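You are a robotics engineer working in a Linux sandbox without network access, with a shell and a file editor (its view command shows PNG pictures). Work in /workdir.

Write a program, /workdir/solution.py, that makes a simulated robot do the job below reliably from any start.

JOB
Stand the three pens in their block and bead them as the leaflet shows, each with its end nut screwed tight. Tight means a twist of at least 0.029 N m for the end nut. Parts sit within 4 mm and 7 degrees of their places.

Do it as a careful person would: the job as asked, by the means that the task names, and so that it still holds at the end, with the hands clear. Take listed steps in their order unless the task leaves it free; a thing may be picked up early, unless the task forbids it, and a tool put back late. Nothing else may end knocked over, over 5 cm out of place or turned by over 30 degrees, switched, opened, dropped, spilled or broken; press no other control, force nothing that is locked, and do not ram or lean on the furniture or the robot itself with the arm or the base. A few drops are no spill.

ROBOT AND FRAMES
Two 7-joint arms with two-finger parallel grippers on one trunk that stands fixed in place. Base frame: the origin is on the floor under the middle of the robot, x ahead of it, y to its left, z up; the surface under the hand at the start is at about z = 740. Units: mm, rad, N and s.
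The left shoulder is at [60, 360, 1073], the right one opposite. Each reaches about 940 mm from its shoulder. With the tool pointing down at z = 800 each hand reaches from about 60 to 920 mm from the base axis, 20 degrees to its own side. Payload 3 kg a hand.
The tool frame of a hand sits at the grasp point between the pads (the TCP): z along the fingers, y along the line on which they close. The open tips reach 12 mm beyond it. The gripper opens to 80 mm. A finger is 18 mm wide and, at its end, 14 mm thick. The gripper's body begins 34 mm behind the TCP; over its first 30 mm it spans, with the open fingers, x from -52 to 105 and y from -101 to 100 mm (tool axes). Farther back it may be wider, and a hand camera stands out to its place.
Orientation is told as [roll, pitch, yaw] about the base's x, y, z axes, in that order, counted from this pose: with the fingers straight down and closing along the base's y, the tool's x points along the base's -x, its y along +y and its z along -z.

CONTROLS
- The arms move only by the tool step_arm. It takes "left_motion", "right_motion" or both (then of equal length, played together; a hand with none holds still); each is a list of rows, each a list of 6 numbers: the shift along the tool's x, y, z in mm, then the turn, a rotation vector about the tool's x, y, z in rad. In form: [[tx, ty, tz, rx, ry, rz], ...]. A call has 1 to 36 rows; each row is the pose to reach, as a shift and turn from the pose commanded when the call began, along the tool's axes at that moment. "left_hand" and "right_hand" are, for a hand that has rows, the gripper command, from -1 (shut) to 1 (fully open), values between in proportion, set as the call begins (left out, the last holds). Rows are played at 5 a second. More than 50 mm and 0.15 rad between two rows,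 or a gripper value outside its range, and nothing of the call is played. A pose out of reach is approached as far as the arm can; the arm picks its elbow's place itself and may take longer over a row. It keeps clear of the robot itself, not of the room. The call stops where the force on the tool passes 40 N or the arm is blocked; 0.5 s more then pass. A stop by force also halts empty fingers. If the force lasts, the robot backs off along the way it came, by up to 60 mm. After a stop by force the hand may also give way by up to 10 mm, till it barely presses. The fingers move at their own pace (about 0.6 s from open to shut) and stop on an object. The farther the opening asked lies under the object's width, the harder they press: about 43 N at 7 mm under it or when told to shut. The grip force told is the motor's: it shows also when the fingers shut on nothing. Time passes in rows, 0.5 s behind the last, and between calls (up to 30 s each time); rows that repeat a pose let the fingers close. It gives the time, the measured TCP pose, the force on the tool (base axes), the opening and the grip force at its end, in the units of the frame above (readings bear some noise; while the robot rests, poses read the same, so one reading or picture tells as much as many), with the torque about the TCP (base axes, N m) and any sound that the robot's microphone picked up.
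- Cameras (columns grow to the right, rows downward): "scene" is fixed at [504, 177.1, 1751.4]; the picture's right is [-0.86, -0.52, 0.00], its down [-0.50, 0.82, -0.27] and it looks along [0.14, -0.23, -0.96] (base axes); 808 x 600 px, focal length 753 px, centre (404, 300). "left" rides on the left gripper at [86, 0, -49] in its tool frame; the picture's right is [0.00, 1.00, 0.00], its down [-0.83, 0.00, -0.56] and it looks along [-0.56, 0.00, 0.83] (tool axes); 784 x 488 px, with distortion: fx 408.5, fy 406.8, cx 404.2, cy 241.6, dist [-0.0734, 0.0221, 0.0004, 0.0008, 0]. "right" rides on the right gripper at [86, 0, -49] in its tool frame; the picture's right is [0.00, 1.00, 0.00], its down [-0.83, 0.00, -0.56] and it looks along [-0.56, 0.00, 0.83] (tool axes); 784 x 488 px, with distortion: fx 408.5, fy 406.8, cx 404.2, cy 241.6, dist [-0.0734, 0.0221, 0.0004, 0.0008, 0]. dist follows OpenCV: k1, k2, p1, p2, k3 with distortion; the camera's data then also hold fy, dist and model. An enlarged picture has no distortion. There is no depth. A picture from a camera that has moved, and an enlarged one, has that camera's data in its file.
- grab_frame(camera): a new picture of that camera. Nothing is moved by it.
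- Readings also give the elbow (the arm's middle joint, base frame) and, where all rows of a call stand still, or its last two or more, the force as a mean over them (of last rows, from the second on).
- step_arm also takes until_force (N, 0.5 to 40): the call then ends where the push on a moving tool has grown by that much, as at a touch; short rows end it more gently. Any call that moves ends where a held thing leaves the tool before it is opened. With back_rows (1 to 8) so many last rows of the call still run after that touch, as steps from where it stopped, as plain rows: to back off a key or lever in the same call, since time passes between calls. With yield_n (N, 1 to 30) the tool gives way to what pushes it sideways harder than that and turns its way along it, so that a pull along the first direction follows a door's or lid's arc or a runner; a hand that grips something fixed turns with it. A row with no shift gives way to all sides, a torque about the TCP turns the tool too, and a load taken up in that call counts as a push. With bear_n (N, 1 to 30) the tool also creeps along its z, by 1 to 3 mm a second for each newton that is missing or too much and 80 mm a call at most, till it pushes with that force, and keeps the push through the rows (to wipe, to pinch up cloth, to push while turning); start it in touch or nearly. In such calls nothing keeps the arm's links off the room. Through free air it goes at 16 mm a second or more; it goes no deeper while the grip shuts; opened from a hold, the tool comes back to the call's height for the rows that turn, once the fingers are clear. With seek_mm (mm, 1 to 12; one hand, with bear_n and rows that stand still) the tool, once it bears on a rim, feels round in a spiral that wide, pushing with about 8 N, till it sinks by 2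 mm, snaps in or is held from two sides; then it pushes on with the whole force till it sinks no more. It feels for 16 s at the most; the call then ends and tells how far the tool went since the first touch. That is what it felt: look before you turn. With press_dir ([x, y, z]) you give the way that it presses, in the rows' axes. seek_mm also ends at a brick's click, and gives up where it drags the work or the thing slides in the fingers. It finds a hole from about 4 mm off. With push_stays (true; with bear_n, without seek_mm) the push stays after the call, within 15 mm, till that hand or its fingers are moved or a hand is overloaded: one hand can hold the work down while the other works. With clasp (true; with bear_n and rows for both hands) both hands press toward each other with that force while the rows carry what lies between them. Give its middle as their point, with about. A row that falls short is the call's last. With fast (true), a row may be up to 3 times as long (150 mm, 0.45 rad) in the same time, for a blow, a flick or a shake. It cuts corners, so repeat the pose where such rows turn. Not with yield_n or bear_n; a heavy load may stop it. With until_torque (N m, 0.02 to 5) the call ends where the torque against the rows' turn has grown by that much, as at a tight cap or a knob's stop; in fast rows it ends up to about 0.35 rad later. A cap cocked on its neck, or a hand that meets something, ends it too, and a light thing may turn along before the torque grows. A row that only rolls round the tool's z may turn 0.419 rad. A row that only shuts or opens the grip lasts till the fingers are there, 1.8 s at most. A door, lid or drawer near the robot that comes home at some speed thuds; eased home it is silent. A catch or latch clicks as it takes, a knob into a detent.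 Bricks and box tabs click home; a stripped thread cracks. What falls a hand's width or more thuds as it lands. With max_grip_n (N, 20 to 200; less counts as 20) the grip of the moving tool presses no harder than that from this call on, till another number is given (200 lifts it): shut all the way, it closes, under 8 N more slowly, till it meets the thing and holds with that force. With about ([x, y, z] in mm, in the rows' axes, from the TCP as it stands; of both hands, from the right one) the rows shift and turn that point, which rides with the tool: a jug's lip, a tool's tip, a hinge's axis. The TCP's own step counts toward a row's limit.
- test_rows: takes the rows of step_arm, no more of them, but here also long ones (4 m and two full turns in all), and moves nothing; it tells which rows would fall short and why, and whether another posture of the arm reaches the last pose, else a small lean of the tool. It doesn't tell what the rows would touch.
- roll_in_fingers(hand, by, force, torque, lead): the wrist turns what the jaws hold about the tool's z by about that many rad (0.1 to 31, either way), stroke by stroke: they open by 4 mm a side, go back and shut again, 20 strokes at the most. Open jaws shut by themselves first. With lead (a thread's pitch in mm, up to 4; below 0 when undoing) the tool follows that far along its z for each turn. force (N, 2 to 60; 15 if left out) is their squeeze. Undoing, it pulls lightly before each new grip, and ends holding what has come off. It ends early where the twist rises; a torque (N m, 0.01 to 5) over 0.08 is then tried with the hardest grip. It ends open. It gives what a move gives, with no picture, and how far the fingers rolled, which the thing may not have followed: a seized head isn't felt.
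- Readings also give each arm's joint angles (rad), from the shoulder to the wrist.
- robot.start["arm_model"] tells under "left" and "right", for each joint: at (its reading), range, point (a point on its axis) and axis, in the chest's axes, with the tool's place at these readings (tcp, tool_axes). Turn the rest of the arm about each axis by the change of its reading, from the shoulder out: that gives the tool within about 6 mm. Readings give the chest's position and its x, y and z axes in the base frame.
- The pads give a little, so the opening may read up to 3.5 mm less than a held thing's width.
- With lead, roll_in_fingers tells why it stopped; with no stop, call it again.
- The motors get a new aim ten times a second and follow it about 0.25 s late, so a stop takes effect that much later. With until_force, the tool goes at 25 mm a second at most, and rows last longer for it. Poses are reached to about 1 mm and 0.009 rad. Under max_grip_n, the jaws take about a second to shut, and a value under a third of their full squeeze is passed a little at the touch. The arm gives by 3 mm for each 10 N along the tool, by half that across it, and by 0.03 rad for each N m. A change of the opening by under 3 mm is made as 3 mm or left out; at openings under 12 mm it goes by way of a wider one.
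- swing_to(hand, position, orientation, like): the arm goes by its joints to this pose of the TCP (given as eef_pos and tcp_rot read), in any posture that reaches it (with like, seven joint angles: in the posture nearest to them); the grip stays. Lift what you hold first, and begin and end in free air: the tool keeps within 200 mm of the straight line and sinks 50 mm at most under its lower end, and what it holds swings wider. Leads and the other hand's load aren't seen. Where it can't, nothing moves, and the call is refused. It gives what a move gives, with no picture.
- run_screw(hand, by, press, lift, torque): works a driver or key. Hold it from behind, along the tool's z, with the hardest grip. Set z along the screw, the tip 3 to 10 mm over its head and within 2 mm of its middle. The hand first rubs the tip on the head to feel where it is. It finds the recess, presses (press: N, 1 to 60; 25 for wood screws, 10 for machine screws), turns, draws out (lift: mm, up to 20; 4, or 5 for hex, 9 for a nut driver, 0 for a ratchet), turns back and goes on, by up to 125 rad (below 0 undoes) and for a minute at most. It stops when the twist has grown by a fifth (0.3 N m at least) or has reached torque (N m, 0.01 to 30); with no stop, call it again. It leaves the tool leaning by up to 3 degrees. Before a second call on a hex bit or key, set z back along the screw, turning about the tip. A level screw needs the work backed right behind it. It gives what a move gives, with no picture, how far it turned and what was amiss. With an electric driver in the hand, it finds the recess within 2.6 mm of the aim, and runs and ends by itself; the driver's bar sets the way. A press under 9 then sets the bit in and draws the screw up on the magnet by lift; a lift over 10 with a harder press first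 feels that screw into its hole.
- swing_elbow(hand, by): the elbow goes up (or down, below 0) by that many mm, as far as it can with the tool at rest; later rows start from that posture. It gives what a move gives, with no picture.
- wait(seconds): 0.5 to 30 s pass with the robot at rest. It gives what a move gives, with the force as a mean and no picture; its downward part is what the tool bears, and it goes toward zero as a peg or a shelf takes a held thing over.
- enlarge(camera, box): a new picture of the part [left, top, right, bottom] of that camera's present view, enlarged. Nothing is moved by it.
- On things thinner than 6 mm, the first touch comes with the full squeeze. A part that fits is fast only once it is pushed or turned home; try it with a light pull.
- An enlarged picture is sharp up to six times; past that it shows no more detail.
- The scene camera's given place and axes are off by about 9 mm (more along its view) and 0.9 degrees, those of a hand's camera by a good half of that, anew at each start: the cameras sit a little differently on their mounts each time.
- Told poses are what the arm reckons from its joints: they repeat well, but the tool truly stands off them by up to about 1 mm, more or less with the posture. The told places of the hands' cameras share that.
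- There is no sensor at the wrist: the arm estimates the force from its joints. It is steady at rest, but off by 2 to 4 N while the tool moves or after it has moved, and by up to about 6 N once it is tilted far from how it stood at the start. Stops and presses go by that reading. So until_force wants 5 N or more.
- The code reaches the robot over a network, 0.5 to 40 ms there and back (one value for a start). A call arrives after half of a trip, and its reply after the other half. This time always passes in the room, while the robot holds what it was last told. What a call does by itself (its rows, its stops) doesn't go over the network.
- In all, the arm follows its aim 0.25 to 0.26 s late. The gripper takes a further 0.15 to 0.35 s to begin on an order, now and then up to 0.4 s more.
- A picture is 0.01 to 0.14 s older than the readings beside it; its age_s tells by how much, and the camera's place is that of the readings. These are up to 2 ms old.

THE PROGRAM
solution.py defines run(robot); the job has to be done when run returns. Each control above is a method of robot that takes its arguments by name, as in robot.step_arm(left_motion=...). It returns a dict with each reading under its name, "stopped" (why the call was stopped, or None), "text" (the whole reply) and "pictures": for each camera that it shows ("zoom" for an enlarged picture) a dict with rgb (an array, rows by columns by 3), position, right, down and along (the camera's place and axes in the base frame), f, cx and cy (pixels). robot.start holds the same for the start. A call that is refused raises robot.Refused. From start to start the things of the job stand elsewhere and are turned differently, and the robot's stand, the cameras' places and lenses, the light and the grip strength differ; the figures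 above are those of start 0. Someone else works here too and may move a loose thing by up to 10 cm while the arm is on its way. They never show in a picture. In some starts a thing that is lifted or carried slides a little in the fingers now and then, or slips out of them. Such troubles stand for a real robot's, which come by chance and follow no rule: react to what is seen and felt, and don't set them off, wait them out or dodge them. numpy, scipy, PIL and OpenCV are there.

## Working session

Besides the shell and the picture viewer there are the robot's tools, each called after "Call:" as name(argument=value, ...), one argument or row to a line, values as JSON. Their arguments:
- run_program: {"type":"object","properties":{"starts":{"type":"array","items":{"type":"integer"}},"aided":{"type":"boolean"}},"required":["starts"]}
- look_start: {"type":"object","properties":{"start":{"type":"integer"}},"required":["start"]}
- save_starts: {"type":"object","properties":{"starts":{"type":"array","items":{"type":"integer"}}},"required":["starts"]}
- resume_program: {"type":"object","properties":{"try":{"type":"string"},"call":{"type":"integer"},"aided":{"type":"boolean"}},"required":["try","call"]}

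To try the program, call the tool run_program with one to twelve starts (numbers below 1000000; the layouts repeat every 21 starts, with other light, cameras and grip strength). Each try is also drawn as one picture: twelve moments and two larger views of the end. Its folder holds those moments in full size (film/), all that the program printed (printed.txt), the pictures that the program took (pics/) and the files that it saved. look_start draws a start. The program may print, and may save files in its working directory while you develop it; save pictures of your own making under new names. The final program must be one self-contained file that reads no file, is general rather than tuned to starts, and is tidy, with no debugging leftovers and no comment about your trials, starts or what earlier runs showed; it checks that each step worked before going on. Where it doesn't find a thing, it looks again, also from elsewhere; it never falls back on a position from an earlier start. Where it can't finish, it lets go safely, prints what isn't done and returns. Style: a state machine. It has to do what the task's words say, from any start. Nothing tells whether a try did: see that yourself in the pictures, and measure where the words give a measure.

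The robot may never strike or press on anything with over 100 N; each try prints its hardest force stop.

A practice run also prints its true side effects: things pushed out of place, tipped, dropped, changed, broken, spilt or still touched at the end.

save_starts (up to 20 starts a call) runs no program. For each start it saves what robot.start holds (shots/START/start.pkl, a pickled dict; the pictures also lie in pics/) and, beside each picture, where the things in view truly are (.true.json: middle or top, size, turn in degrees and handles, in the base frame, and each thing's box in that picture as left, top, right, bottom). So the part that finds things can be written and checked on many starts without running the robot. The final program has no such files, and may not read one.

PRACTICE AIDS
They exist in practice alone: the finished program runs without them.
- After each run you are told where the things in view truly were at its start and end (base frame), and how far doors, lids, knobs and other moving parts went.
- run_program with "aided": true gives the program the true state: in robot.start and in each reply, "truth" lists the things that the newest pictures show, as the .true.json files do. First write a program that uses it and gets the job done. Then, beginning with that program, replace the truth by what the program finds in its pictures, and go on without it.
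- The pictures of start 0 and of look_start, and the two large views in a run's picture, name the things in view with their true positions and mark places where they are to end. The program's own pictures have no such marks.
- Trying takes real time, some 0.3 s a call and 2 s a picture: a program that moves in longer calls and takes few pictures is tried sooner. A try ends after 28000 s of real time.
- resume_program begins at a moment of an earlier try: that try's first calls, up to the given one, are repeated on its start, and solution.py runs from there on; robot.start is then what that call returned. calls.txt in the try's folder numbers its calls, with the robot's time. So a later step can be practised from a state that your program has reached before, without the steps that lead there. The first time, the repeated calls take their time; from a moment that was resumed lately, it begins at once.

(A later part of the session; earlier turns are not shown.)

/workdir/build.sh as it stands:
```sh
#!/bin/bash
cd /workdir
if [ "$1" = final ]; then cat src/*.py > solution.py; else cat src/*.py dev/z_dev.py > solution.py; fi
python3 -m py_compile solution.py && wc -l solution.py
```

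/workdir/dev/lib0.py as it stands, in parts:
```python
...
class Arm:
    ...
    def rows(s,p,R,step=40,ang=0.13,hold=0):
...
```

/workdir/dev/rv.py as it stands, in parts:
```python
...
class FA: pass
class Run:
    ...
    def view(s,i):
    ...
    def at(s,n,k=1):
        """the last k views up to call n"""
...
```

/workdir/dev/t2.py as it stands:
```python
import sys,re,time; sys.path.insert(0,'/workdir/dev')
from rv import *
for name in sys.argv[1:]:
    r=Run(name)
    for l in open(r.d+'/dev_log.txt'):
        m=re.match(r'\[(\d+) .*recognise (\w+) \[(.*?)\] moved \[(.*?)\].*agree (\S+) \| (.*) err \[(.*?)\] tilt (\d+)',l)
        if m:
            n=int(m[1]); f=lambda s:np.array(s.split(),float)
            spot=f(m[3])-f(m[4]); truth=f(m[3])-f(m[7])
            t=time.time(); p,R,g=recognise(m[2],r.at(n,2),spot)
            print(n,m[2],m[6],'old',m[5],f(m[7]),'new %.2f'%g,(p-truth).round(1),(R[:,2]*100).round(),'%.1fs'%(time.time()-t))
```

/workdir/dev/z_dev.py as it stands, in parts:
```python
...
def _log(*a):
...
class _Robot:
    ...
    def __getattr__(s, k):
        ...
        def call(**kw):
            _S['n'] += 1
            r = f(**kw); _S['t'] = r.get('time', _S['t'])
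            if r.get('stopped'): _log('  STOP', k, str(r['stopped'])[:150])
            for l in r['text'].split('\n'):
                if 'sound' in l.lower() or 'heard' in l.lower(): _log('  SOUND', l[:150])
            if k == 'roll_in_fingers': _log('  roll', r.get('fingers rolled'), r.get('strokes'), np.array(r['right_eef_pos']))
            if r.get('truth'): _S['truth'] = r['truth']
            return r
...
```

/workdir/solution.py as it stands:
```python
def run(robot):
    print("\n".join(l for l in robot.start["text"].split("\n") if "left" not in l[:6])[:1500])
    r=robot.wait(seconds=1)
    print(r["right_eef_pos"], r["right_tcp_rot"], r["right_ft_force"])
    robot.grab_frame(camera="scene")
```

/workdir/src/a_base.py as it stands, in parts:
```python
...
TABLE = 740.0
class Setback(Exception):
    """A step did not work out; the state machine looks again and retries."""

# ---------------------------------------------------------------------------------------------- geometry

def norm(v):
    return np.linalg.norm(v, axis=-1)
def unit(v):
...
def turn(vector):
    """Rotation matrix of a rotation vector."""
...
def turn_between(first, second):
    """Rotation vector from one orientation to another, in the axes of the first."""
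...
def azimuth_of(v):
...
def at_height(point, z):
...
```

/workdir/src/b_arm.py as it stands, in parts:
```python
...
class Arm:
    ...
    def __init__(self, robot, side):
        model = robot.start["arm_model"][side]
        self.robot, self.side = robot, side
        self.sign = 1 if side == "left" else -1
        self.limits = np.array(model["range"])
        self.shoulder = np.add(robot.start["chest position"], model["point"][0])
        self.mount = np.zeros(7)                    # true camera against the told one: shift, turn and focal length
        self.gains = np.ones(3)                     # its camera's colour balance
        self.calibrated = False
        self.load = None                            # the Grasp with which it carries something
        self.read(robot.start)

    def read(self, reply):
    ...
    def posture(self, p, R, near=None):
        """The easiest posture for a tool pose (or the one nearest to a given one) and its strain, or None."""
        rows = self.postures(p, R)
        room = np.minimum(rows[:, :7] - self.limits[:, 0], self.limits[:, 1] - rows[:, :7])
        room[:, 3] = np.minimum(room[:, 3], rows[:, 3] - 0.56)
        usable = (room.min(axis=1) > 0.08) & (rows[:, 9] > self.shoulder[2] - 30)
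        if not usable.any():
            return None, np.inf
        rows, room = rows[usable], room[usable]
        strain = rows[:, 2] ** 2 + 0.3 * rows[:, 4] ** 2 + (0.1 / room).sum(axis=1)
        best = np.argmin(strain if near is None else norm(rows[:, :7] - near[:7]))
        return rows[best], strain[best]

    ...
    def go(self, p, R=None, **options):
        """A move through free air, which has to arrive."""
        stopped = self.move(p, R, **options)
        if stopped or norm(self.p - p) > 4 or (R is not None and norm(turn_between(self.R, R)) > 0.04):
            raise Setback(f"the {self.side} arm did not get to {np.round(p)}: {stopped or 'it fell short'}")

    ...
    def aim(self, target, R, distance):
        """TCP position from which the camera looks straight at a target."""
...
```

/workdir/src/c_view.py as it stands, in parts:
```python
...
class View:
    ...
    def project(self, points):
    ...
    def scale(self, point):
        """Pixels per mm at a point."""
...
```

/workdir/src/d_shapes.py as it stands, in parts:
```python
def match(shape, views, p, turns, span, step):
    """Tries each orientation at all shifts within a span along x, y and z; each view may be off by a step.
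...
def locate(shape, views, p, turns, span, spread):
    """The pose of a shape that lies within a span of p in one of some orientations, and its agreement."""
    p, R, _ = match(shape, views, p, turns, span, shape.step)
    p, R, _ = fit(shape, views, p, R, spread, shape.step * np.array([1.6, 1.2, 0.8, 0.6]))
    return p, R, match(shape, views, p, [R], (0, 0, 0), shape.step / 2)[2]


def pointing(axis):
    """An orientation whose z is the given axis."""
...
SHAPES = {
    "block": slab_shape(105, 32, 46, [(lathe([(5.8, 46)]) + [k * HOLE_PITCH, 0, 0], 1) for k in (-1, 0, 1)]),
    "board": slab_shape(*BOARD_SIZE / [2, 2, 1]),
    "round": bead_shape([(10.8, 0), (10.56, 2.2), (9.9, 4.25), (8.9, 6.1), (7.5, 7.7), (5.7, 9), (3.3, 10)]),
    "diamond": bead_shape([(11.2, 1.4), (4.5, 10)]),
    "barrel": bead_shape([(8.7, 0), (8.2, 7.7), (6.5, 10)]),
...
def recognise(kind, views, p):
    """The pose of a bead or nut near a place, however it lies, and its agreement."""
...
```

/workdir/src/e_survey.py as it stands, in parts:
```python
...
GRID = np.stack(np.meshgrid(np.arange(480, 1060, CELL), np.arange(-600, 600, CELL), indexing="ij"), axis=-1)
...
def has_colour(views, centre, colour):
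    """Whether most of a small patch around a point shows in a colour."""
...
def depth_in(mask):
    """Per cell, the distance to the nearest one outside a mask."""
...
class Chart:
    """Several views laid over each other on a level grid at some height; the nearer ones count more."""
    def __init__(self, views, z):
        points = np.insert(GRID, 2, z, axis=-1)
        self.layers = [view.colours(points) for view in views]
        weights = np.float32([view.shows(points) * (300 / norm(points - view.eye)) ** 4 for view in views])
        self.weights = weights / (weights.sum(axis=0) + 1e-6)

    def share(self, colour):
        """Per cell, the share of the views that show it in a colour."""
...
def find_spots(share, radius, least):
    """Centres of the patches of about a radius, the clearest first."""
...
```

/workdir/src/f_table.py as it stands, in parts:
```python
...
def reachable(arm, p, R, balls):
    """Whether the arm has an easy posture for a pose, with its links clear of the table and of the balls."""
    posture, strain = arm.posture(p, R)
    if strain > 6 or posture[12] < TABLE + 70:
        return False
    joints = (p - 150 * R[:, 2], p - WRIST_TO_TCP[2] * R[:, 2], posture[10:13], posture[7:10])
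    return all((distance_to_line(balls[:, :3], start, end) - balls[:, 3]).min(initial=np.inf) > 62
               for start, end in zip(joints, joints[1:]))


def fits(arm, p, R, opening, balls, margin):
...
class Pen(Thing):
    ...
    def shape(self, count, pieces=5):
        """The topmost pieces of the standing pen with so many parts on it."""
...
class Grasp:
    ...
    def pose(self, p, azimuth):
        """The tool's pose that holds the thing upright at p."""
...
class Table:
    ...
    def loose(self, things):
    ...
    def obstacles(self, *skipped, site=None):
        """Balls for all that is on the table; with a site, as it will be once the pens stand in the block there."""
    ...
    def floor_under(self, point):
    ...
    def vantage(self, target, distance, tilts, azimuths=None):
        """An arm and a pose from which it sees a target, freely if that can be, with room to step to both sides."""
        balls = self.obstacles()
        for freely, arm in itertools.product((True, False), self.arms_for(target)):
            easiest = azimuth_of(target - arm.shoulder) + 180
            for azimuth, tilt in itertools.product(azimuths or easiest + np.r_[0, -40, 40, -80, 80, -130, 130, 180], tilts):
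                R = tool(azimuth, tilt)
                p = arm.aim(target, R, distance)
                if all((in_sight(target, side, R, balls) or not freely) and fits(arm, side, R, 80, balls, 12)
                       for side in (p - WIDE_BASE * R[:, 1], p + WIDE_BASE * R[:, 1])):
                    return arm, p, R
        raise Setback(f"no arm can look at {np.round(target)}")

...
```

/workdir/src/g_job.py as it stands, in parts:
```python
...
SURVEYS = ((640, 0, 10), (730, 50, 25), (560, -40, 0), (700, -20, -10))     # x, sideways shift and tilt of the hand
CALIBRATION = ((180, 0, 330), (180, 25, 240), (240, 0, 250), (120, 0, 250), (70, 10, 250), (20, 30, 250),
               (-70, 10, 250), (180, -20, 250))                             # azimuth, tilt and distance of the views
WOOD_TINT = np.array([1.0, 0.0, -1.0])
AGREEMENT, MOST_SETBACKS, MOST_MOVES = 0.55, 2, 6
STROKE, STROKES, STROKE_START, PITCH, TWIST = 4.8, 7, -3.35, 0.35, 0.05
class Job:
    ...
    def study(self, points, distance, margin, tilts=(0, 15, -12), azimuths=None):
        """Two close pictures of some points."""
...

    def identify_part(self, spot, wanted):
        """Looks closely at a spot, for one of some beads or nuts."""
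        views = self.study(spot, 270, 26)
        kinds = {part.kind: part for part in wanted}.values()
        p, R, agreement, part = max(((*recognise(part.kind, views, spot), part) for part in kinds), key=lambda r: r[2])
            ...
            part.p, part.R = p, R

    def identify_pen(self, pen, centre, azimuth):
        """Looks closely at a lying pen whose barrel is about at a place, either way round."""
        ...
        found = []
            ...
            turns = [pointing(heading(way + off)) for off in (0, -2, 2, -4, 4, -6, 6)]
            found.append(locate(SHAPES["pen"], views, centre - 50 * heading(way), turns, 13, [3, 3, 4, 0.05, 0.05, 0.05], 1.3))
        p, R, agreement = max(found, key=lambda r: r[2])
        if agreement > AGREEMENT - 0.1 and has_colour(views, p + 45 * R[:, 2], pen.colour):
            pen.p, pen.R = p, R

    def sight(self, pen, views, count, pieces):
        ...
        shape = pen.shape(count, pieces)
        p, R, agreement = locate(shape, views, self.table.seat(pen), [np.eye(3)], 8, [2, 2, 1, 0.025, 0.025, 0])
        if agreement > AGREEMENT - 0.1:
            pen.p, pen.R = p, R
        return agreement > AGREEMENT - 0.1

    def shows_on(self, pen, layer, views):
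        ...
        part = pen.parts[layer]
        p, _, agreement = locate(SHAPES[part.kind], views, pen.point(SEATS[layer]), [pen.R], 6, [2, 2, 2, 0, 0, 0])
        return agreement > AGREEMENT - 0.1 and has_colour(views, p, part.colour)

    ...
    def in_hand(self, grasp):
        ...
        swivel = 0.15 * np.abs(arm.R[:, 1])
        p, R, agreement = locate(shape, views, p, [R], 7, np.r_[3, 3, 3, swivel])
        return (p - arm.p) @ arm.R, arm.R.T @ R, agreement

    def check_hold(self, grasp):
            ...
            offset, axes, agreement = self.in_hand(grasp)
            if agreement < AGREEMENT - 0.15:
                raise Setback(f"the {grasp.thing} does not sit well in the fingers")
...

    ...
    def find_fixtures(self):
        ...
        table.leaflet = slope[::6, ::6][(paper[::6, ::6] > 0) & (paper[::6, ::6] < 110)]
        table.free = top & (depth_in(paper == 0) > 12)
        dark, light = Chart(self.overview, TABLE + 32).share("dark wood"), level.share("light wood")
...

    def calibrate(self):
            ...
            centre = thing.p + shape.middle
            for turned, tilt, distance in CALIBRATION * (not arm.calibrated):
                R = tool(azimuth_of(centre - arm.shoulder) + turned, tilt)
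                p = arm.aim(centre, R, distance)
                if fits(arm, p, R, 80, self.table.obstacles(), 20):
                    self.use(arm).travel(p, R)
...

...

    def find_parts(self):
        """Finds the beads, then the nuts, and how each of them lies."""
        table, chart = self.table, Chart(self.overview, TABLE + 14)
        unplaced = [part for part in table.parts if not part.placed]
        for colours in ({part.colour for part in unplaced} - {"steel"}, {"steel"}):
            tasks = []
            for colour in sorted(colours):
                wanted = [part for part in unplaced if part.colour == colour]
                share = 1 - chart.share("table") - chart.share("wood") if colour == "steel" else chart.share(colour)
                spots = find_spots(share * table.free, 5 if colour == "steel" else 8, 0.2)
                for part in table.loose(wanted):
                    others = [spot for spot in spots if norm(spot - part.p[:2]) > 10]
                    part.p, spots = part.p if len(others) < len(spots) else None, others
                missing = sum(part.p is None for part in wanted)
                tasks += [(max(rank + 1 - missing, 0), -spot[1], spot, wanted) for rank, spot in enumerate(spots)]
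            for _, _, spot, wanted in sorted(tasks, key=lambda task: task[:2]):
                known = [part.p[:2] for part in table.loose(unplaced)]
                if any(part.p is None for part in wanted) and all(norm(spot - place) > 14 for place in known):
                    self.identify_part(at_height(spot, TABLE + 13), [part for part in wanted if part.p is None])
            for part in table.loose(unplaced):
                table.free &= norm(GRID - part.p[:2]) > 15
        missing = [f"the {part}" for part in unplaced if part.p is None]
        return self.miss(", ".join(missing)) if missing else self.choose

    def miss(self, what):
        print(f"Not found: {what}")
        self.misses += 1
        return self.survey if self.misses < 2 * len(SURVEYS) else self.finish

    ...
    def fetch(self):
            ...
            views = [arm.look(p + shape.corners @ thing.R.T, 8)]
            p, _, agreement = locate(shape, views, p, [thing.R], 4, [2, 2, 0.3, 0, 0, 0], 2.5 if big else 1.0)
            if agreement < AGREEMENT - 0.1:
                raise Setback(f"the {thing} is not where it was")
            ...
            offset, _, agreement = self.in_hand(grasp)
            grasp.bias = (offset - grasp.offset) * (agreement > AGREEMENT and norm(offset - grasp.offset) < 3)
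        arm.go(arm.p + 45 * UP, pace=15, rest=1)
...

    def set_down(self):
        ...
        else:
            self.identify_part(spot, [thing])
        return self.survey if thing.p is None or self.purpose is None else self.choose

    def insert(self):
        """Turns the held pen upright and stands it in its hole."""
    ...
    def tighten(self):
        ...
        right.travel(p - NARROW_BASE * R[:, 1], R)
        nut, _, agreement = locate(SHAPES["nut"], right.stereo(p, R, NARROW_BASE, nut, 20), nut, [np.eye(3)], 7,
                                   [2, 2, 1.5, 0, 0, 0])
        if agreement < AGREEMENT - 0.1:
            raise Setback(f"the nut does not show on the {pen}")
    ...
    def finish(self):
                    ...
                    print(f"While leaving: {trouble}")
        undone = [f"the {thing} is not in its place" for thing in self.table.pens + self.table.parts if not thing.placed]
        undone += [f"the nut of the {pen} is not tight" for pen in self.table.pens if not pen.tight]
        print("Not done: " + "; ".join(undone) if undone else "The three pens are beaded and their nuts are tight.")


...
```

```bash
cd /workdir && cat > dev/t4.py <<'EOF'
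import sys,re,time,json; sys.path.insert(0,'/workdir/dev')
from rv import *
WOOD_TINT=np.array([1.0,0,-1])
for name in sys.argv[1:]:
    r=Run(name); L=open(r.d+'/dev_log.txt').read().split('\n'); f=lambda s:np.array(s.split(),float)
    cal=[re.match(r'\[(\d+) .*fit (\d+) \[(.*?)\] moved.* az (\S+) share \S+ \[',l) for l in L]; cal=[m for m in cal if m]
    for m,side,kind in zip(cal,('left','right'),('block','board')):
        V=r.at(int(m[1]),int(m[2])); O=[r.view(i) for i in range(6) if r.P[i]['side']==side]
        for label,W in (('plain',V),('with survey',V+O)):
            arm=FA(); arm.mount=np.zeros(7); arm.gains=V[0].arm.gains
            for v in W: v.arm=arm
            p,R,sh=fit(SHAPES[kind],W,f(m[3])*[1,1,0]+[0,0,740],turn(UP*np.radians(float(m[4]))),[10,10,1.5,0,0,0.1],(16,12,8,5,3,2,1.4,1,1),WOOD_TINT,calibrate=True)
            D=[];E=[]
            for l in L:
                k=re.match(r'\[(\d+) .*recognise (\w+) \[(.*?)\] moved \[(.*?)\] axis \[(.*?)\].*agree (\S+) \| (.*) err \[(.*?)\] tilt (\d+)',l)
                if k and float(k[6])>0.68:
                    U=r.at(int(k[1]),2)
                    if U[0].arm.side!=side: continue
                    q0=f(k[3]); Q=pointing(unit(f(k[5]))); out=[]
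                    for v in U:
                        v.arm=arm; q,_,g=locate(SHAPES[k[2]],[v],q0,[Q],(3,3,0),[2,2,0,0,0,0]); out.append((v.project(q)-v.project(q0))/v.scale(q0))
                    D.append(out[1][1]-out[0][1]); E.append(locate(SHAPES[k[2]],U,q0,[Q],(3,3,3),[2,2,3,0,0,0])[0]-(q0-f(k[8])))
            print(name,side,label,p.round(1),'az %.2f sh %.2f'%(azimuth_of(R[:,0]),sh),(arm.mount*[1,1,1,1e3,1e3,1e3,1e3]).round(1),'disp %.2f'%np.mean(D) if D else '',np.mean(E,0) if E else '',np.std(E,0) if E else '')
EOF
python3 dev/t4.py 018_start2 018_start3
```

```text
018_start2 left plain [740.   59.7 739.5] az -90.40 sh 0.82 [-2.7  1.8 -8.2 -7.4 -5.7  3.6 -7.7]   
018_start2 left with survey [740.   59.7 739.4] az -90.00 sh 0.81 [-3.8  2.  -8.1 -6.5 -1.3 -2.8 -7.8]   
018_start2 right plain [ 756.1 -214.8  740.5] az -87.38 sh 0.88 [-2.3  6.1  6.  -3.4  4.4 -7.1 -1.8] disp 0.75 [ 0.83 -0.76  1.44] [0.48 0.32 0.52]
018_start2 right with survey [ 756.1 -214.8  740.6] az -87.69 sh 0.85 [-2.1  6.5  5.8 -1.9  3.1 -2.  -1.7] disp 0.15 [ 0.66 -0.93  1.56] [0.5  0.28 0.47]
018_start3 left plain [747.2 192.1 740.5] az 1.04 sh 0.86 [  3.1   2.2  -2.8 -13.   -1.1  17.6  -5.7] disp -0.89 [-0.78 -0.12  1.6 ] [0.26 0.45 0.32]
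018_start3 left with survey [747.2 192.2 740.5] az 1.26 sh 0.82 [  2.3   2.3  -4.8 -12.5   1.9  14.5   3.1] disp -0.50 [-0.51 -0.09  1.32] [0.37 0.38 0.36]
018_start3 right plain [ 736.2 -119.8  740. ] az -85.44 sh 0.86 [-0.4  6.6  4.4  5.9 -1.1  2.1 -3. ] disp -0.40 [-0.65  0.44  0.93] [0.35 0.36 0.19]
018_start3 right with survey [ 736.2 -119.7  739.9] az -85.24 sh 0.87 [-0.2  6.7  4.   6.5 -1.9 -1.8 -1.1] disp 0.06 [-0.61  0.46  0.84] [0.4  0.34 0.24]
```

```bash
cd /workdir && python3 - <<'EOF'
def sub(p,a,b,n=1):
    s=open(p).read(); assert s.count(a)>=1,(p,a); open(p,'w').write(s.replace(a,b) if n==0 else s.replace(a,b,n))
D='src/d_shapes.py'; G='src/g_job.py'; B='src/b_arm.py'; F='src/f_table.py'; E='src/e_survey.py'
sub(D,"shape.step * np.array([1.6, 1.2, 0.8, 0.6]))","shape.step * np.array([1.5, 1.1, 0.8, 0.6]))")
sub(D,"[R], (0, 0, 0), shape.step / 2)[2]","[R], (0, 0, 0), max(0.4, 0.4 * shape.step))[2]")
sub(B,"""        if not usable.any():""","""        usable &= (np.abs(rows[:, 4]) < 1.9) | (R[2, 2] > -0.5)        # the wrist flips over only for a level hand
        if not usable.any():""")
sub(B,"""        self.read(robot.start)
""","""        self.shunned = []                           # poses that it failed to get to
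        self.read(robot.start)
""")
sub(B,"""            raise Setback(f"the {self.side} arm did not get to""","""            self.shunned.append((p, self.R if R is None else R))
            raise Setback(f"the {self.side} arm did not get to""")
sub(F,"""    if strain > 6 or posture[12] < TABLE + 70:
        return False
""","""    if strain > 6 or posture[12] < TABLE + 70:
        return False
    if any(norm(p[:2] - q[:2]) < 25 and norm(turn_between(R, Q)) < 0.3 for q, Q in arm.shunned):
        return False
""")
sub(E,"""        self.weights = weights / (weights.sum(axis=0) + 1e-6)
""","""        self.weights = weights / (weights.sum(axis=0) + 1e-6)
        self.seen = self.weights.sum(axis=0)
""")
s=open(G).read()
a=s.index("CALIBRATION = "); b=s.index("WOOD_TINT")
s=s[:a]+'''CALIBRATION = ((180, 0, 290, 110), (180, 0, 290, -110), (180, 25, 240, 0), (180, -20, 250, 0), (240, 0, 250, 60),
               (120, 0, 250, -60), (70, 10, 250, 50), (20, 30, 250, -50), (-70, 10, 250, 0))    # see calibrate
'''+s[b:]
a=s.index("    def identify_part("); b=s.index("    def identify_pen(")
s=s[:a]+'''    def identify_parts(self, spot, wanted, sightings):
        """Looks closely at a spot for one of some parts of a colour, and shares out all sightings among them anew."""
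        try:
            views = self.study(spot, 270, 26)
        except OutOfSight:
            return
        sightings.append({})
        for kind in {part.kind for part in wanted}:
            p, R, agreement = recognise(kind, views, spot)
            hovers = (SHAPES[kind].solids[0] @ R[2]).min() + p[2] - self.table.floor_under(p) > 9
            if agreement > AGREEMENT[kind] and has_colour(views, p, wanted[0].colour) and not hovers:
                sightings[-1][kind] = (p, R, agreement)
        nothing = (None, np.eye(3), 0.0)
        choices = [[sighting.get(part.kind, nothing) for part, sighting in zip(wanted, order)]
                   for order in itertools.permutations(sightings + [{}] * len(wanted), len(wanted))]
        for part, (part.p, part.R, _) in zip(wanted, max(choices, key=lambda poses: sum(pose[2] for pose in poses))):
            pass

'''+s[b:]
open(G,'w').write(s)
sub(G,'''        for part, (part.p, part.R, _) in zip(wanted, max(choices, key=lambda poses: sum(pose[2] for pose in poses))):
            pass
''','''        for part, pose in zip(wanted, max(choices, key=lambda poses: sum(pose[2] for pose in poses))):
            part.p, part.R = pose[:2]
''')
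sub(G,"AGREEMENT, MOST_SETBACKS, MOST_MOVES = 0.55, 2, 6",'AGREEMENT = {"round": 0.6, "diamond": 0.6, "barrel": 0.55, "nut": 0.42, "pen": 0.45, "block": 0.4}\nMOST_SETBACKS, MOST_MOVES = 3, 6')
sub(G,'''turns, 13, [3, 3, 4, 0.05, 0.05, 0.05], 1.3))''','''turns, (13, 13, 8), [3, 3, 4, 0.05, 0.05, 0.05]))''')
sub(G,"if agreement > AGREEMENT - 0.1 and has_colour(views, p + 45","if agreement > AGREEMENT[\"pen\"] and has_colour(views, p + 45")
sub(G,"[np.eye(3)], 8, [2, 2, 1, 0.025, 0.025, 0])","[np.eye(3)], (8, 8, 2), [2, 2, 1, 0.025, 0.025, 0])")
sub(G,'''        if agreement > AGREEMENT - 0.1:
            pen.p, pen.R = p, R
        return agreement > AGREEMENT - 0.1
''','''        if agreement > AGREEMENT["pen"]:
            pen.p, pen.R = p, R
        return agreement > AGREEMENT["pen"]
''')
sub(G,"[pen.R], 6, [2, 2, 2, 0, 0, 0])\n        return agreement > AGREEMENT - 0.1 and","[pen.R], (4, 4, 3), [2, 2, 2, 0, 0, 0])\n        return agreement > AGREEMENT[part.kind] - 0.1 and")
sub(G,'''        p, R, agreement = locate(shape, views, p, [R], 7, np.r_[3, 3, 3, swivel])
''','''        slide = np.array([6.0, 6.0, 7.0] if grasp.thing.kind == "pen" else [0.0, 0.0, 7.0])
        p, R, agreement = locate(shape, views, p, [R], slide, np.r_[0.3 + slide / 3, swivel])
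''')
sub(G,"if agreement < AGREEMENT - 0.15:","if agreement < AGREEMENT[grasp.thing.kind] - 0.15:")
sub(G,"for turned, tilt, distance in CALIBRATION","for turned, tilt, distance, shift in CALIBRATION")
sub(G,"                p = arm.aim(centre, R, distance)\n                if fits(arm, p, R, 80, self.table.obstacles(), 20):","                p = arm.aim(centre, R, distance) + shift * R[:, 1]\n                if fits(arm, p, R, 80, self.table.obstacles(), 20):")
s=open(G).read()
a=s.index("    def find_parts("); b=s.index("    def miss(")
s=s[:a]+'''    def find_parts(self):
        """Finds the beads, then the nuts, and how each of them lies."""
        table, chart = self.table, Chart(self.overview, TABLE + 14)
        unplaced = [part for part in table.parts if not part.placed]
        odd = chart.seen - chart.share("table") - chart.share("wood")
        for colours in ({part.colour for part in unplaced} - {"steel"}, {"steel"}):
            tasks = []
            for colour in sorted(colours):
                parts = [part for part in unplaced if part.colour == colour]
                share, radius = (odd, 5) if colour == "steel" else (chart.share(colour), 8)
                spots = find_spots(share * table.free, radius, 0.2)
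                for part in table.loose(parts):
                    others = [spot for spot in spots if norm(spot - part.p[:2]) > 10]
                    part.p, spots = part.p if len(others) < len(spots) else None, others
                wanted, sightings = [part for part in parts if part.p is None], []
                tasks += [(max(rank + 1 - len(wanted), 0), -spot[1], spot, wanted, sightings)
                          for rank, spot in enumerate(spots)]
            for _, _, spot, wanted, sightings in sorted(tasks, key=lambda task: task[:2]):
                known = [part.p[:2] for part in table.loose(unplaced)]
                if any(part.p is None for part in wanted) and all(norm(spot - place) > 14 for place in known):
                    self.identify_parts(at_height(spot, TABLE + 13), wanted, sightings)
            for part in table.loose(unplaced):
                table.free &= norm(GRID - part.p[:2]) > 15
        missing = [f"the {part}" for part in unplaced if part.p is None]
        return self.miss(", ".join(missing)) if missing else self.choose

'''+s[b:]
open(G,'w').write(s)
sub(G,"(depth_in(paper == 0) > 12)","(depth_in(paper == 0) > 18)")
sub(G,"[thing.R], 4, [2, 2, 0.3, 0, 0, 0], 2.5 if big else 1.0)\n            if agreement < AGREEMENT - 0.1:","[thing.R], (4, 4, 0), [2, 2, 0.3, 0, 0, 0])\n            if agreement < AGREEMENT[thing.kind] - 0.05:")
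sub(G,"(agreement > AGREEMENT and norm","(agreement > AGREEMENT[thing.kind] and norm")
sub(G,"self.identify_part(spot, [thing])","self.identify_parts(spot, [thing], [])")
sub(G,'''[np.eye(3)], 7,
                                   [2, 2, 1.5, 0, 0, 0])
        if agreement < AGREEMENT - 0.1:''','''[np.eye(3)],
                                   (7, 7, 3), [2, 2, 1.5, 0, 0, 0])
        if agreement < AGREEMENT["nut"] - 0.05:''')
sub(F,'raise Setback(f"no arm can look at','raise OutOfSight(f"no arm can look at')
sub('src/a_base.py','''

# ---------------------------------------------------------------------------------------------- geometry''','''

class OutOfSight(Setback):
    """No hand can bring its camera to look at a place."""


# ---------------------------------------------------------------------------------------------- geometry''')
sub(G,'''        undone = [f"the {thing} is not in its place" for thing in self.table.pens + self.table.parts if not thing.placed]
        undone += [f"the nut of the {pen} is not tight" for pen in self.table.pens if not pen.tight]
''','''        undone = []
        for pen in self.table.pens:
            lacking = ", ".join(str(part) for part in pen.parts if not part.placed)
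            if not pen.placed or lacking or not pen.tight:
                fault = "does not stand" if not pen.placed else f"lacks its {lacking}" if lacking else "has a loose nut"
                undone.append(f"the {pen} {fault}")
''')
Z='dev/z_dev.py'
sub(Z,"r = f(**kw); _S['t'] = r.get('time', _S['t'])","r = f(**kw); _S['t'] = r.get('time', _S['t']); _S['text'] = r['text']\n            for l in r['text'].split('\\n'):\n                if 'out of reach' in l or 'slid' in l or 'slip' in l: _log('  NOTE', l[:220])")
EOF
grep -n "AGREEMENT" src/g_job.py | cut -c1-140; ./build.sh; python3 dev/t2.py 018_start2 018_start3 | cut -c1-150 | awk '{print $1,$2,$3,$4,$5,$6,$7}' >/dev/null; python3 dev/t2.py 018_start2 018_start3 | sed 's/old.*new/new/' | grep -E "nut|white"
```

```text
9:AGREEMENT = {"round": 0.6, "diamond": 0.6, "barrel": 0.55, "nut": 0.42, "pen": 0.45, "block": 0.4}
77:            if agreement > AGREEMENT[kind] and has_colour(views, p, wanted[0].colour) and not hovers:
93:        if agreement > AGREEMENT["pen"] and has_colour(views, p + 45 * R[:, 2], pen.colour):
100:        if agreement > AGREEMENT["pen"]:
102:        return agreement > AGREEMENT["pen"]
108:        return agreement > AGREEMENT[part.kind] - 0.1 and has_colour(views, p, part.colour)
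134:            if agreement < AGREEMENT[grasp.thing.kind] - 0.15:
320:            if agreement < AGREEMENT[thing.kind] - 0.05:
335:            grasp.bias = (offset - grasp.offset) * (agreement > AGREEMENT[thing.kind] and norm(offset - grasp.offset) < 3)
452:        if agreement < AGREEMENT["nut"] - 0.05:
1602 solution.py
126 round white diamond bead new 0.67 [ 0.7 -1.1  2.2] [84.  1. 55.] 2.7s
126 diamond white diamond bead new 0.70 [ 0.2 -1.4  2.3] [ -0.  -0. 100.] 2.9s
139 round white round bead new 0.91 [ 0.5 -0.5  1.9] [  0.  -0. 100.] 3.7s
163 nut white diamond bead new 0.42 [ 80.8 -52.5  10.7] [  2. 100.   0.] 1.8s
169 nut end nut new 0.68 [ 1.3 -0.6  1.7] [  0.   0. 100.] 1.8s
175 nut end nut new 0.75 [ 0.6 -0.6  2.2] [-15.  99.   0.] 1.6s
181 nut end nut new 0.73 [ 0.8 -0.5  0.9] [ -0.   0. 100.] 1.7s
209 nut end nut new 0.71 [ 0.5 -0.8  1.5] [-99. -15.  -0.] 1.5s
247 nut white diamond bead new 0.42 [ 80.9 -52.5  10.7] [ -0. 100.  -0.] 1.8s
253 nut white diamond bead new 0.41 [ 81.  -52.7  10.5] [  6. 100.   0.] 3.0s
259 nut end nut new 0.72 [ 0.1 -1.   1.5] [-99. -14.  -0.] 1.4s
266 nut black pen new 0.02 [214.2 145.3  -9.7] [-94. -33.  -0.] 2.6s
337 nut end nut new 0.76 [ 0.5 -0.6  1.4] [ -0.   0. 100.] 2.5s
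343 nut end nut new 0.70 [ 0.1 -0.7  1.8] [  0.   0. 100.] 3.5s
349 nut end nut new 0.68 [ 0.2 -0.9  1.5] [-99. -14.  -0.] 3.0s
121 round white diamond bead new 0.63 [-0.9 -0.5  1.2] [ -0.  -0. 100.] 3.2s
121 diamond white diamond bead new 0.88 [-1.  -0.5  1.9] [ -0.  -0. 100.] 3.3s
152 round white round bead new 0.90 [-0.6  1.1  0.9] [ -0.   0. 100.] 3.3s
158 nut end nut new 0.71 [-0.5  0.4  0.5] [ -0.   0. 100.] 2.6s
164 nut orange round bead new 0.41 [109.4 122.7   9.3] [  0. 100.   0.] 2.1s
170 nut end nut new 0.69 [0.  0.8 0.8] [99. 13.  0.] 1.6s
176 nut orange round bead new 0.24 [111.2 157.4   7.8] [-18.  98.  -0.] 2.0s
182 nut end nut new 0.62 [-1.  -0.1  1.4] [  0.  -0. 100.] 2.0s
209 nut end nut new 0.63 [-0.5  0.7  0.7] [ 15. -99.  -0.] 1.5s
282 nut end nut new 0.62 [-0.7  0.1  1. ] [ -0.  -0. 100.] 1.8s
288 nut end nut new 0.73 [-0.6  0.4  0.8] [ -0.   0. 100.] 1.9s
294 nut end nut new 0.65 [-1.3  0.4  1.1] [ 11. -99.   0.] 1.6s
```

```bash
cd /workdir && sed -i 's/"nut": 0.42, "pen": 0.45/"nut": 0.48, "pen": 0.45/' src/g_job.py && ./build.sh && top -bn1 | head -12
```

```text
1602 solution.py
top - 10:08:59 up  2:45,  0 users,  load average: 0.94, 0.73, 0.52
Tasks: 80 total, 1 running, 79 sleep, 0 d-sleep, 0 stopped, 0 zombie
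%Cpu(s):  0.0 us,  2.3 sy,  0.0 ni, 95.3 id,  0.0 wa,  0.0 hi,  0.0 si,  2.3 st 
MiB Mem :   3984.7 total,   3555.9 free,    330.2 used,    318.8 buff/cache     
MiB Swap:      0.0 total,      0.0 free,      0.0 used.   3654.5 avail Mem 

  PID USER      PR  NI    VIRT    RES    SHR S  %CPU  %MEM     TIME+ COMMAND
    1 root      10 -10   62240  11384   9216 S   0.0   0.3   0:21.88 process_a+
    2 root      20   0       0      0      0 S   0.0   0.0   0:00.02 kthreadd
    3 root      20   0       0      0      0 S   0.0   0.0   0:00.00 pool_work+
    4 root       0 -20       0      0      0 I   0.0   0.0   0:00.00 kworker/R+
    5 root       0 -20       0      0      0 I   0.0   0.0   0:00.00 kworker/R+
```

Call:
run_program(
  starts=[2,3,5,6],
  aided=true,
)

```text
start 2: the program ran to its end; ended at 907 s after 739 calls; force stops 0; side effects: none; picture: runs/020_start2/film.png
truly, at the start (base frame, mm): pen block middle [740.0, 60.0, 763.0], turned -90.0 degrees; pink pen middle [716.0, 352.0, 759.0], turned -85.0 degrees; white round bead middle [616.0, -182.0, 750.0], turned -64.0 degrees; red diamond bead middle [640.0, -121.0, 750.0], turned -36.0 degrees; yellow round bead middle [842.0, -4.0, 750.0], turned -24.0 degrees; teal pen middle [720.0, 301.0, 759.0], turned -85.0 degrees; blue barrel bead middle [787.0, -376.0, 750.0], turned -138.0 degrees; white diamond bead middle [827.0, -75.0, 750.0], turned 94.0 degrees; green round bead middle [660.0, -35.0, 750.0], turned 77.0 degrees; black pen middle [712.0, 401.0, 759.0], turned -85.0 degrees; orange round bead middle [832.0, -399.0, 750.0], turned 154.0 degrees; purple barrel bead middle [601.0, -21.0, 750.0], turned -171.0 degrees; pink diamond bead middle [706.0, -240.0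, 758.0], turned -88.0 degrees; end nut middle [756.0, -238.0, 756.0], turned -88.0 degrees; end nut middle [754.0, -190.0, 756.0], turned -88.0 degrees; end nut middle [800.0, -270.0, 754.0], turned -89.0 degrees
truly, at the end (base frame, mm): pen block middle [609.0, 123.0, 763.0], turned -83.0 degrees; pink pen middle [602.0, 191.0, 822.0], turned -95.0 degrees; white round bead middle [602.0, 191.0, 840.0], turned -34.0 degrees; red diamond bead middle [602.0, 191.0, 860.0], turned -9.0 degrees; yellow round bead middle [602.0, 191.0, 880.0], turned -53.0 degrees; teal pen middle [610.0, 122.0, 822.0], turned -72.0 degrees; blue barrel bead middle [610.0, 122.0, 840.0], turned -99.0 degrees; white diamond bead middle [610.0, 123.0, 860.0], turned 120.0 degrees; green round bead middle [610.0, 122.0, 880.0], turned 13.0 degrees; black pen middle [617.0, 52.0, 822.0], turned -93.0 degrees; orange round bead middle [617.0, 51.0, 840.0], turned -165.0 degrees; purple barrel bead middle [616.0, 51.0, 860.0], turned -108.0 degrees; pink diamond bead middle [616.0, 50.0, 880.0], turned -98.0 degrees; end nut middle [616.0, 50.0, 901.0], turned -66.0 degrees; end nut middle [602.0, 190.0, 901.0], turned -87.0 degrees; end nut middle [610.0, 122.0, 901.0], turned -53.0 degrees
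The pink pen stands.
The teal pen stands.
The black pen stands.
The white round bead is on the pink pen.
The blue barrel bead is on the teal pen.
The orange round bead is on the black pen.
The red diamond bead is on the pink pen.
The white diamond bead is on the teal pen.
The purple barrel bead is on the black pen.
The yellow round bead is on the pink pen.
The green round bead is on the teal pen.
The pink diamond bead is on the black pen.
The steel nut is on the pink pen.
The steel nut is on the teal pen.
The steel nut is on the black pen.
Setback in tighten: it found no way there; nothing moved
Not found: the pink pen
Setback in survey: the right arm can't reach [ 730. -110. 1060.]
Setback in survey: the right arm can't reach [ 730. -110. 1060.]
Setback in survey: the right arm can't reach [ 730. -110. 1060.]
Not done: the pink pen does not stand; the teal pen has a loose nut; the black pen has a loose nut

start 3: the program ran to its end; ended at 440 s after 300 calls; force stops 0; side effects: bp pink pen on the floor; picture: runs/020_start3/film.png
truly, at the start (base frame, mm): pen block middle [747.0, 192.0, 763.0], turned 1.0 degrees; pink pen middle [848.0, 367.0, 759.0], turned -105.0 degrees; white round bead middle [600.0, -300.0, 750.0], turned 164.0 degrees; red diamond bead middle [849.0, 96.0, 750.0], turned 42.0 degrees; yellow round bead middle [789.0, 118.0, 750.0], turned -93.0 degrees; teal pen middle [835.0, 317.0, 759.0], turned -105.0 degrees; blue barrel bead middle [747.0, -288.0, 750.0], turned -35.0 degrees; white diamond bead middle [719.0, 82.0, 750.0], turned 144.0 degrees; green round bead middle [663.0, 34.0, 750.0], turned 23.0 degrees; black pen middle [861.0, 415.0, 759.0], turned -105.0 degrees; orange round bead middle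 [811.0, -273.0, 750.0], turned -52.0 degrees; purple barrel bead middle [835.0, 263.0, 750.0], turned 16.0 degrees; pink diamond bead middle [689.0, -148.0, 758.0], turned -85.0 degrees; end nut middle [739.0, -144.0, 756.0], turned -85.0 degrees; end nut middle [735.0, -96.0, 756.0], turned -85.0 degrees; end nut middle [762.0, -249.0, 746.0], turned -82.0 degrees
truly, at the end (base frame, mm): pen block middle [601.0, -106.0, 763.0], turned 90.0 degrees; pink pen middle [452.0, -252.0, 5.0], turned -50.0 degrees; white round bead middle [600.0, -300.0, 750.0], turned 164.0 degrees; red diamond bead middle [849.0, 96.0, 750.0], turned 42.0 degrees; yellow round bead middle [789.0, 118.0, 750.0], turned -93.0 degrees; teal pen middle [835.0, 317.0, 759.0], turned -105.0 degrees; blue barrel bead middle [747.0, -288.0, 750.0], turned -35.0 degrees; white diamond bead middle [719.0, 82.0, 750.0], turned 144.0 degrees; green round bead middle [663.0, 34.0, 750.0], turned 23.0 degrees; black pen middle [861.0, 415.0, 759.0], turned -105.0 degrees; orange round bead middle [811.0, -273.0, 750.0], turned -52.0 degrees; purple barrel bead middle [835.0, 263.0, 750.0], turned 16.0 degrees; pink diamond bead middle [689.0, -148.0, 758.0], turned -85.0 degrees; end nut middle [739.0, -144.0, 756.0], turned -85.0 degrees; end nut middle [735.0, -96.0, 756.0], turned -85.0 degrees; end nut middle [708.0, -259.0, 748.0], turned -128.0 degrees
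Setback in insert: the block is not where it was
Setback in set_down: it found no way there; nothing moved
Setback in set_down: it found no way there; nothing moved
Setback in set_down: it found no way there; nothing moved
Not done: the pink pen does not stand; the teal pen does not stand; the black pen does not stand

start 5: the program ran to its end; ended at 765 s after 551 calls; force stops 0; side effects: none; picture: runs/020_start5/film.png
truly, at the start (base frame, mm): pen block middle [723.0, -42.0, 763.0], turned 176.0 degrees; pink pen middle [692.0, 288.0, 759.0], turned -101.0 degrees; white round bead middle [589.0, -339.0, 750.0], turned 76.0 degrees; red diamond bead middle [843.0, 64.0, 750.0], turned 0.0 degrees; yellow round bead middle [597.0, 89.0, 750.0], turned 91.0 degrees; teal pen middle [682.0, 238.0, 759.0], turned -101.0 degrees; blue barrel bead middle [753.0, -395.0, 750.0], turned 32.0 degrees; white diamond bead middle [799.0, 100.0, 750.0], turned -137.0 degrees; green round bead middle [727.0, 157.0, 750.0], turned 131.0 degrees; black pen middle [701.0, 337.0, 759.0], turned -101.0 degrees; orange round bead middle [846.0, -366.0, 750.0], turned 128.0 degrees; purple barrel bead middle [650.0, -113.0, 750.0], turned 30.0 degrees; pink diamond bead middle [588.0, -137.0, 750.0], turned -72.0 degrees; end nut middle [730.0, -269.0, 756.0], turned -90.0 degrees; end nut middle [753.0, -209.0, 754.0], turned -3.0 degrees; end nut middle [780.0, -317.0, 756.0], turned -90.0 degrees
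truly, at the end (base frame, mm): pen block middle [720.0, -21.0, 763.0], turned 107.0 degrees; pink pen middle [739.0, -86.0, 822.0], turned -85.0 degrees; white round bead middle [586.0, -339.0, 750.0], turned 76.0 degrees; red diamond bead middle [648.0, 160.0, 750.0], turned 30.0 degrees; yellow round bead middle [597.0, 89.0, 750.0], turned 91.0 degrees; teal pen middle [720.0, -19.0, 822.0], turned -62.0 degrees; blue barrel bead middle [753.0, -395.0, 750.0], turned 32.0 degrees; white diamond bead middle [799.0, 100.0, 750.0], turned -137.0 degrees; green round bead middle [727.0, 157.0, 750.0], turned 131.0 degrees; black pen middle [702.0, 47.0, 822.0], turned -68.0 degrees; orange round bead middle [846.0, -366.0, 750.0], turned 128.0 degrees; purple barrel bead middle [650.0, -113.0, 750.0], turned 30.0 degrees; pink diamond bead middle [588.0, -137.0, 750.0], turned -72.0 degrees; end nut middle [730.0, -269.0, 756.0], turned -90.0 degrees; end nut middle [587.0, -195.0, 748.0], turned -102.0 degrees; end nut middle [780.0, -317.0, 756.0], turned -90.0 degrees
The pink pen stands.
The teal pen stands.
The black pen stands.
Setback in thread: the rod of the pink pen is not where it was
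Setback in find_pens: the block is not where it was
Not found: the steel nut, the steel nut, the steel nut
Setback in survey: the right arm can't reach [ 730. -110. 1060.]
Setback in survey: the right arm can't reach [ 730. -110. 1060.]
Not done: the pink pen lacks its white round bead, red diamond bead, yellow round bead, steel nut; the teal pen lacks its blue barrel bead, white diamond bead, green round bead, steel nut; the black pen lacks its orange round bead, purple barrel bead, pink diamond bead, steel nut

start 6: the program ran to its end; ended at 401 s after 275 calls; force stops 0; side effects: none; picture: runs/020_start6/film.png
truly, at the start (base frame, mm): pen block middle [772.0, 139.0, 763.0], turned -169.0 degrees; pink pen middle [664.0, 311.0, 759.0], turned -84.0 degrees; white round bead middle [680.0, -267.0, 758.0], turned -90.0 degrees; red diamond bead middle [610.0, 129.0, 750.0], turned 34.0 degrees; yellow round bead middle [650.0, -58.0, 750.0], turned 149.0 degrees; teal pen middle [669.0, 260.0, 759.0], turned -84.0 degrees; blue barrel bead middle [680.0, -398.0, 750.0], turned 47.0 degrees; white diamond bead middle [853.0, 24.0, 750.0], turned 46.0 degrees; green round bead middle [765.0, 43.0, 750.0], turned 157.0 degrees; black pen middle [658.0, 361.0, 759.0], turned -84.0 degrees; orange round bead middle [898.0, -265.0, 750.0], turned 19.0 degrees; purple barrel bead middle [735.0, -102.0, 758.0], turned 178.0 degrees; pink diamond bead middle [593.0, -213.0, 750.0], turned 69.0 degrees; end nut middle [730.0, -219.0, 756.0], turned -90.0 degrees; end nut middle [730.0, -171.0, 756.0], turned -90.0 degrees; end nut middle [780.0, -267.0, 756.0], turned -90.0 degrees
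truly, at the end (base frame, mm): 
Setback in set_down: the left arm did not get to [824.  42. 935.]: it fell short
Setback in set_down: the left arm did not get to [799.  60. 935.]: it fell short
Setback in set_down: the left arm did not get to [798.  61. 935.]: it fell short
Setback in set_down: the left arm did not get to [797.  62. 935.]: it fell short
Not done: the pink pen does not stand; the teal pen does not stand; the black pen does not stand
```

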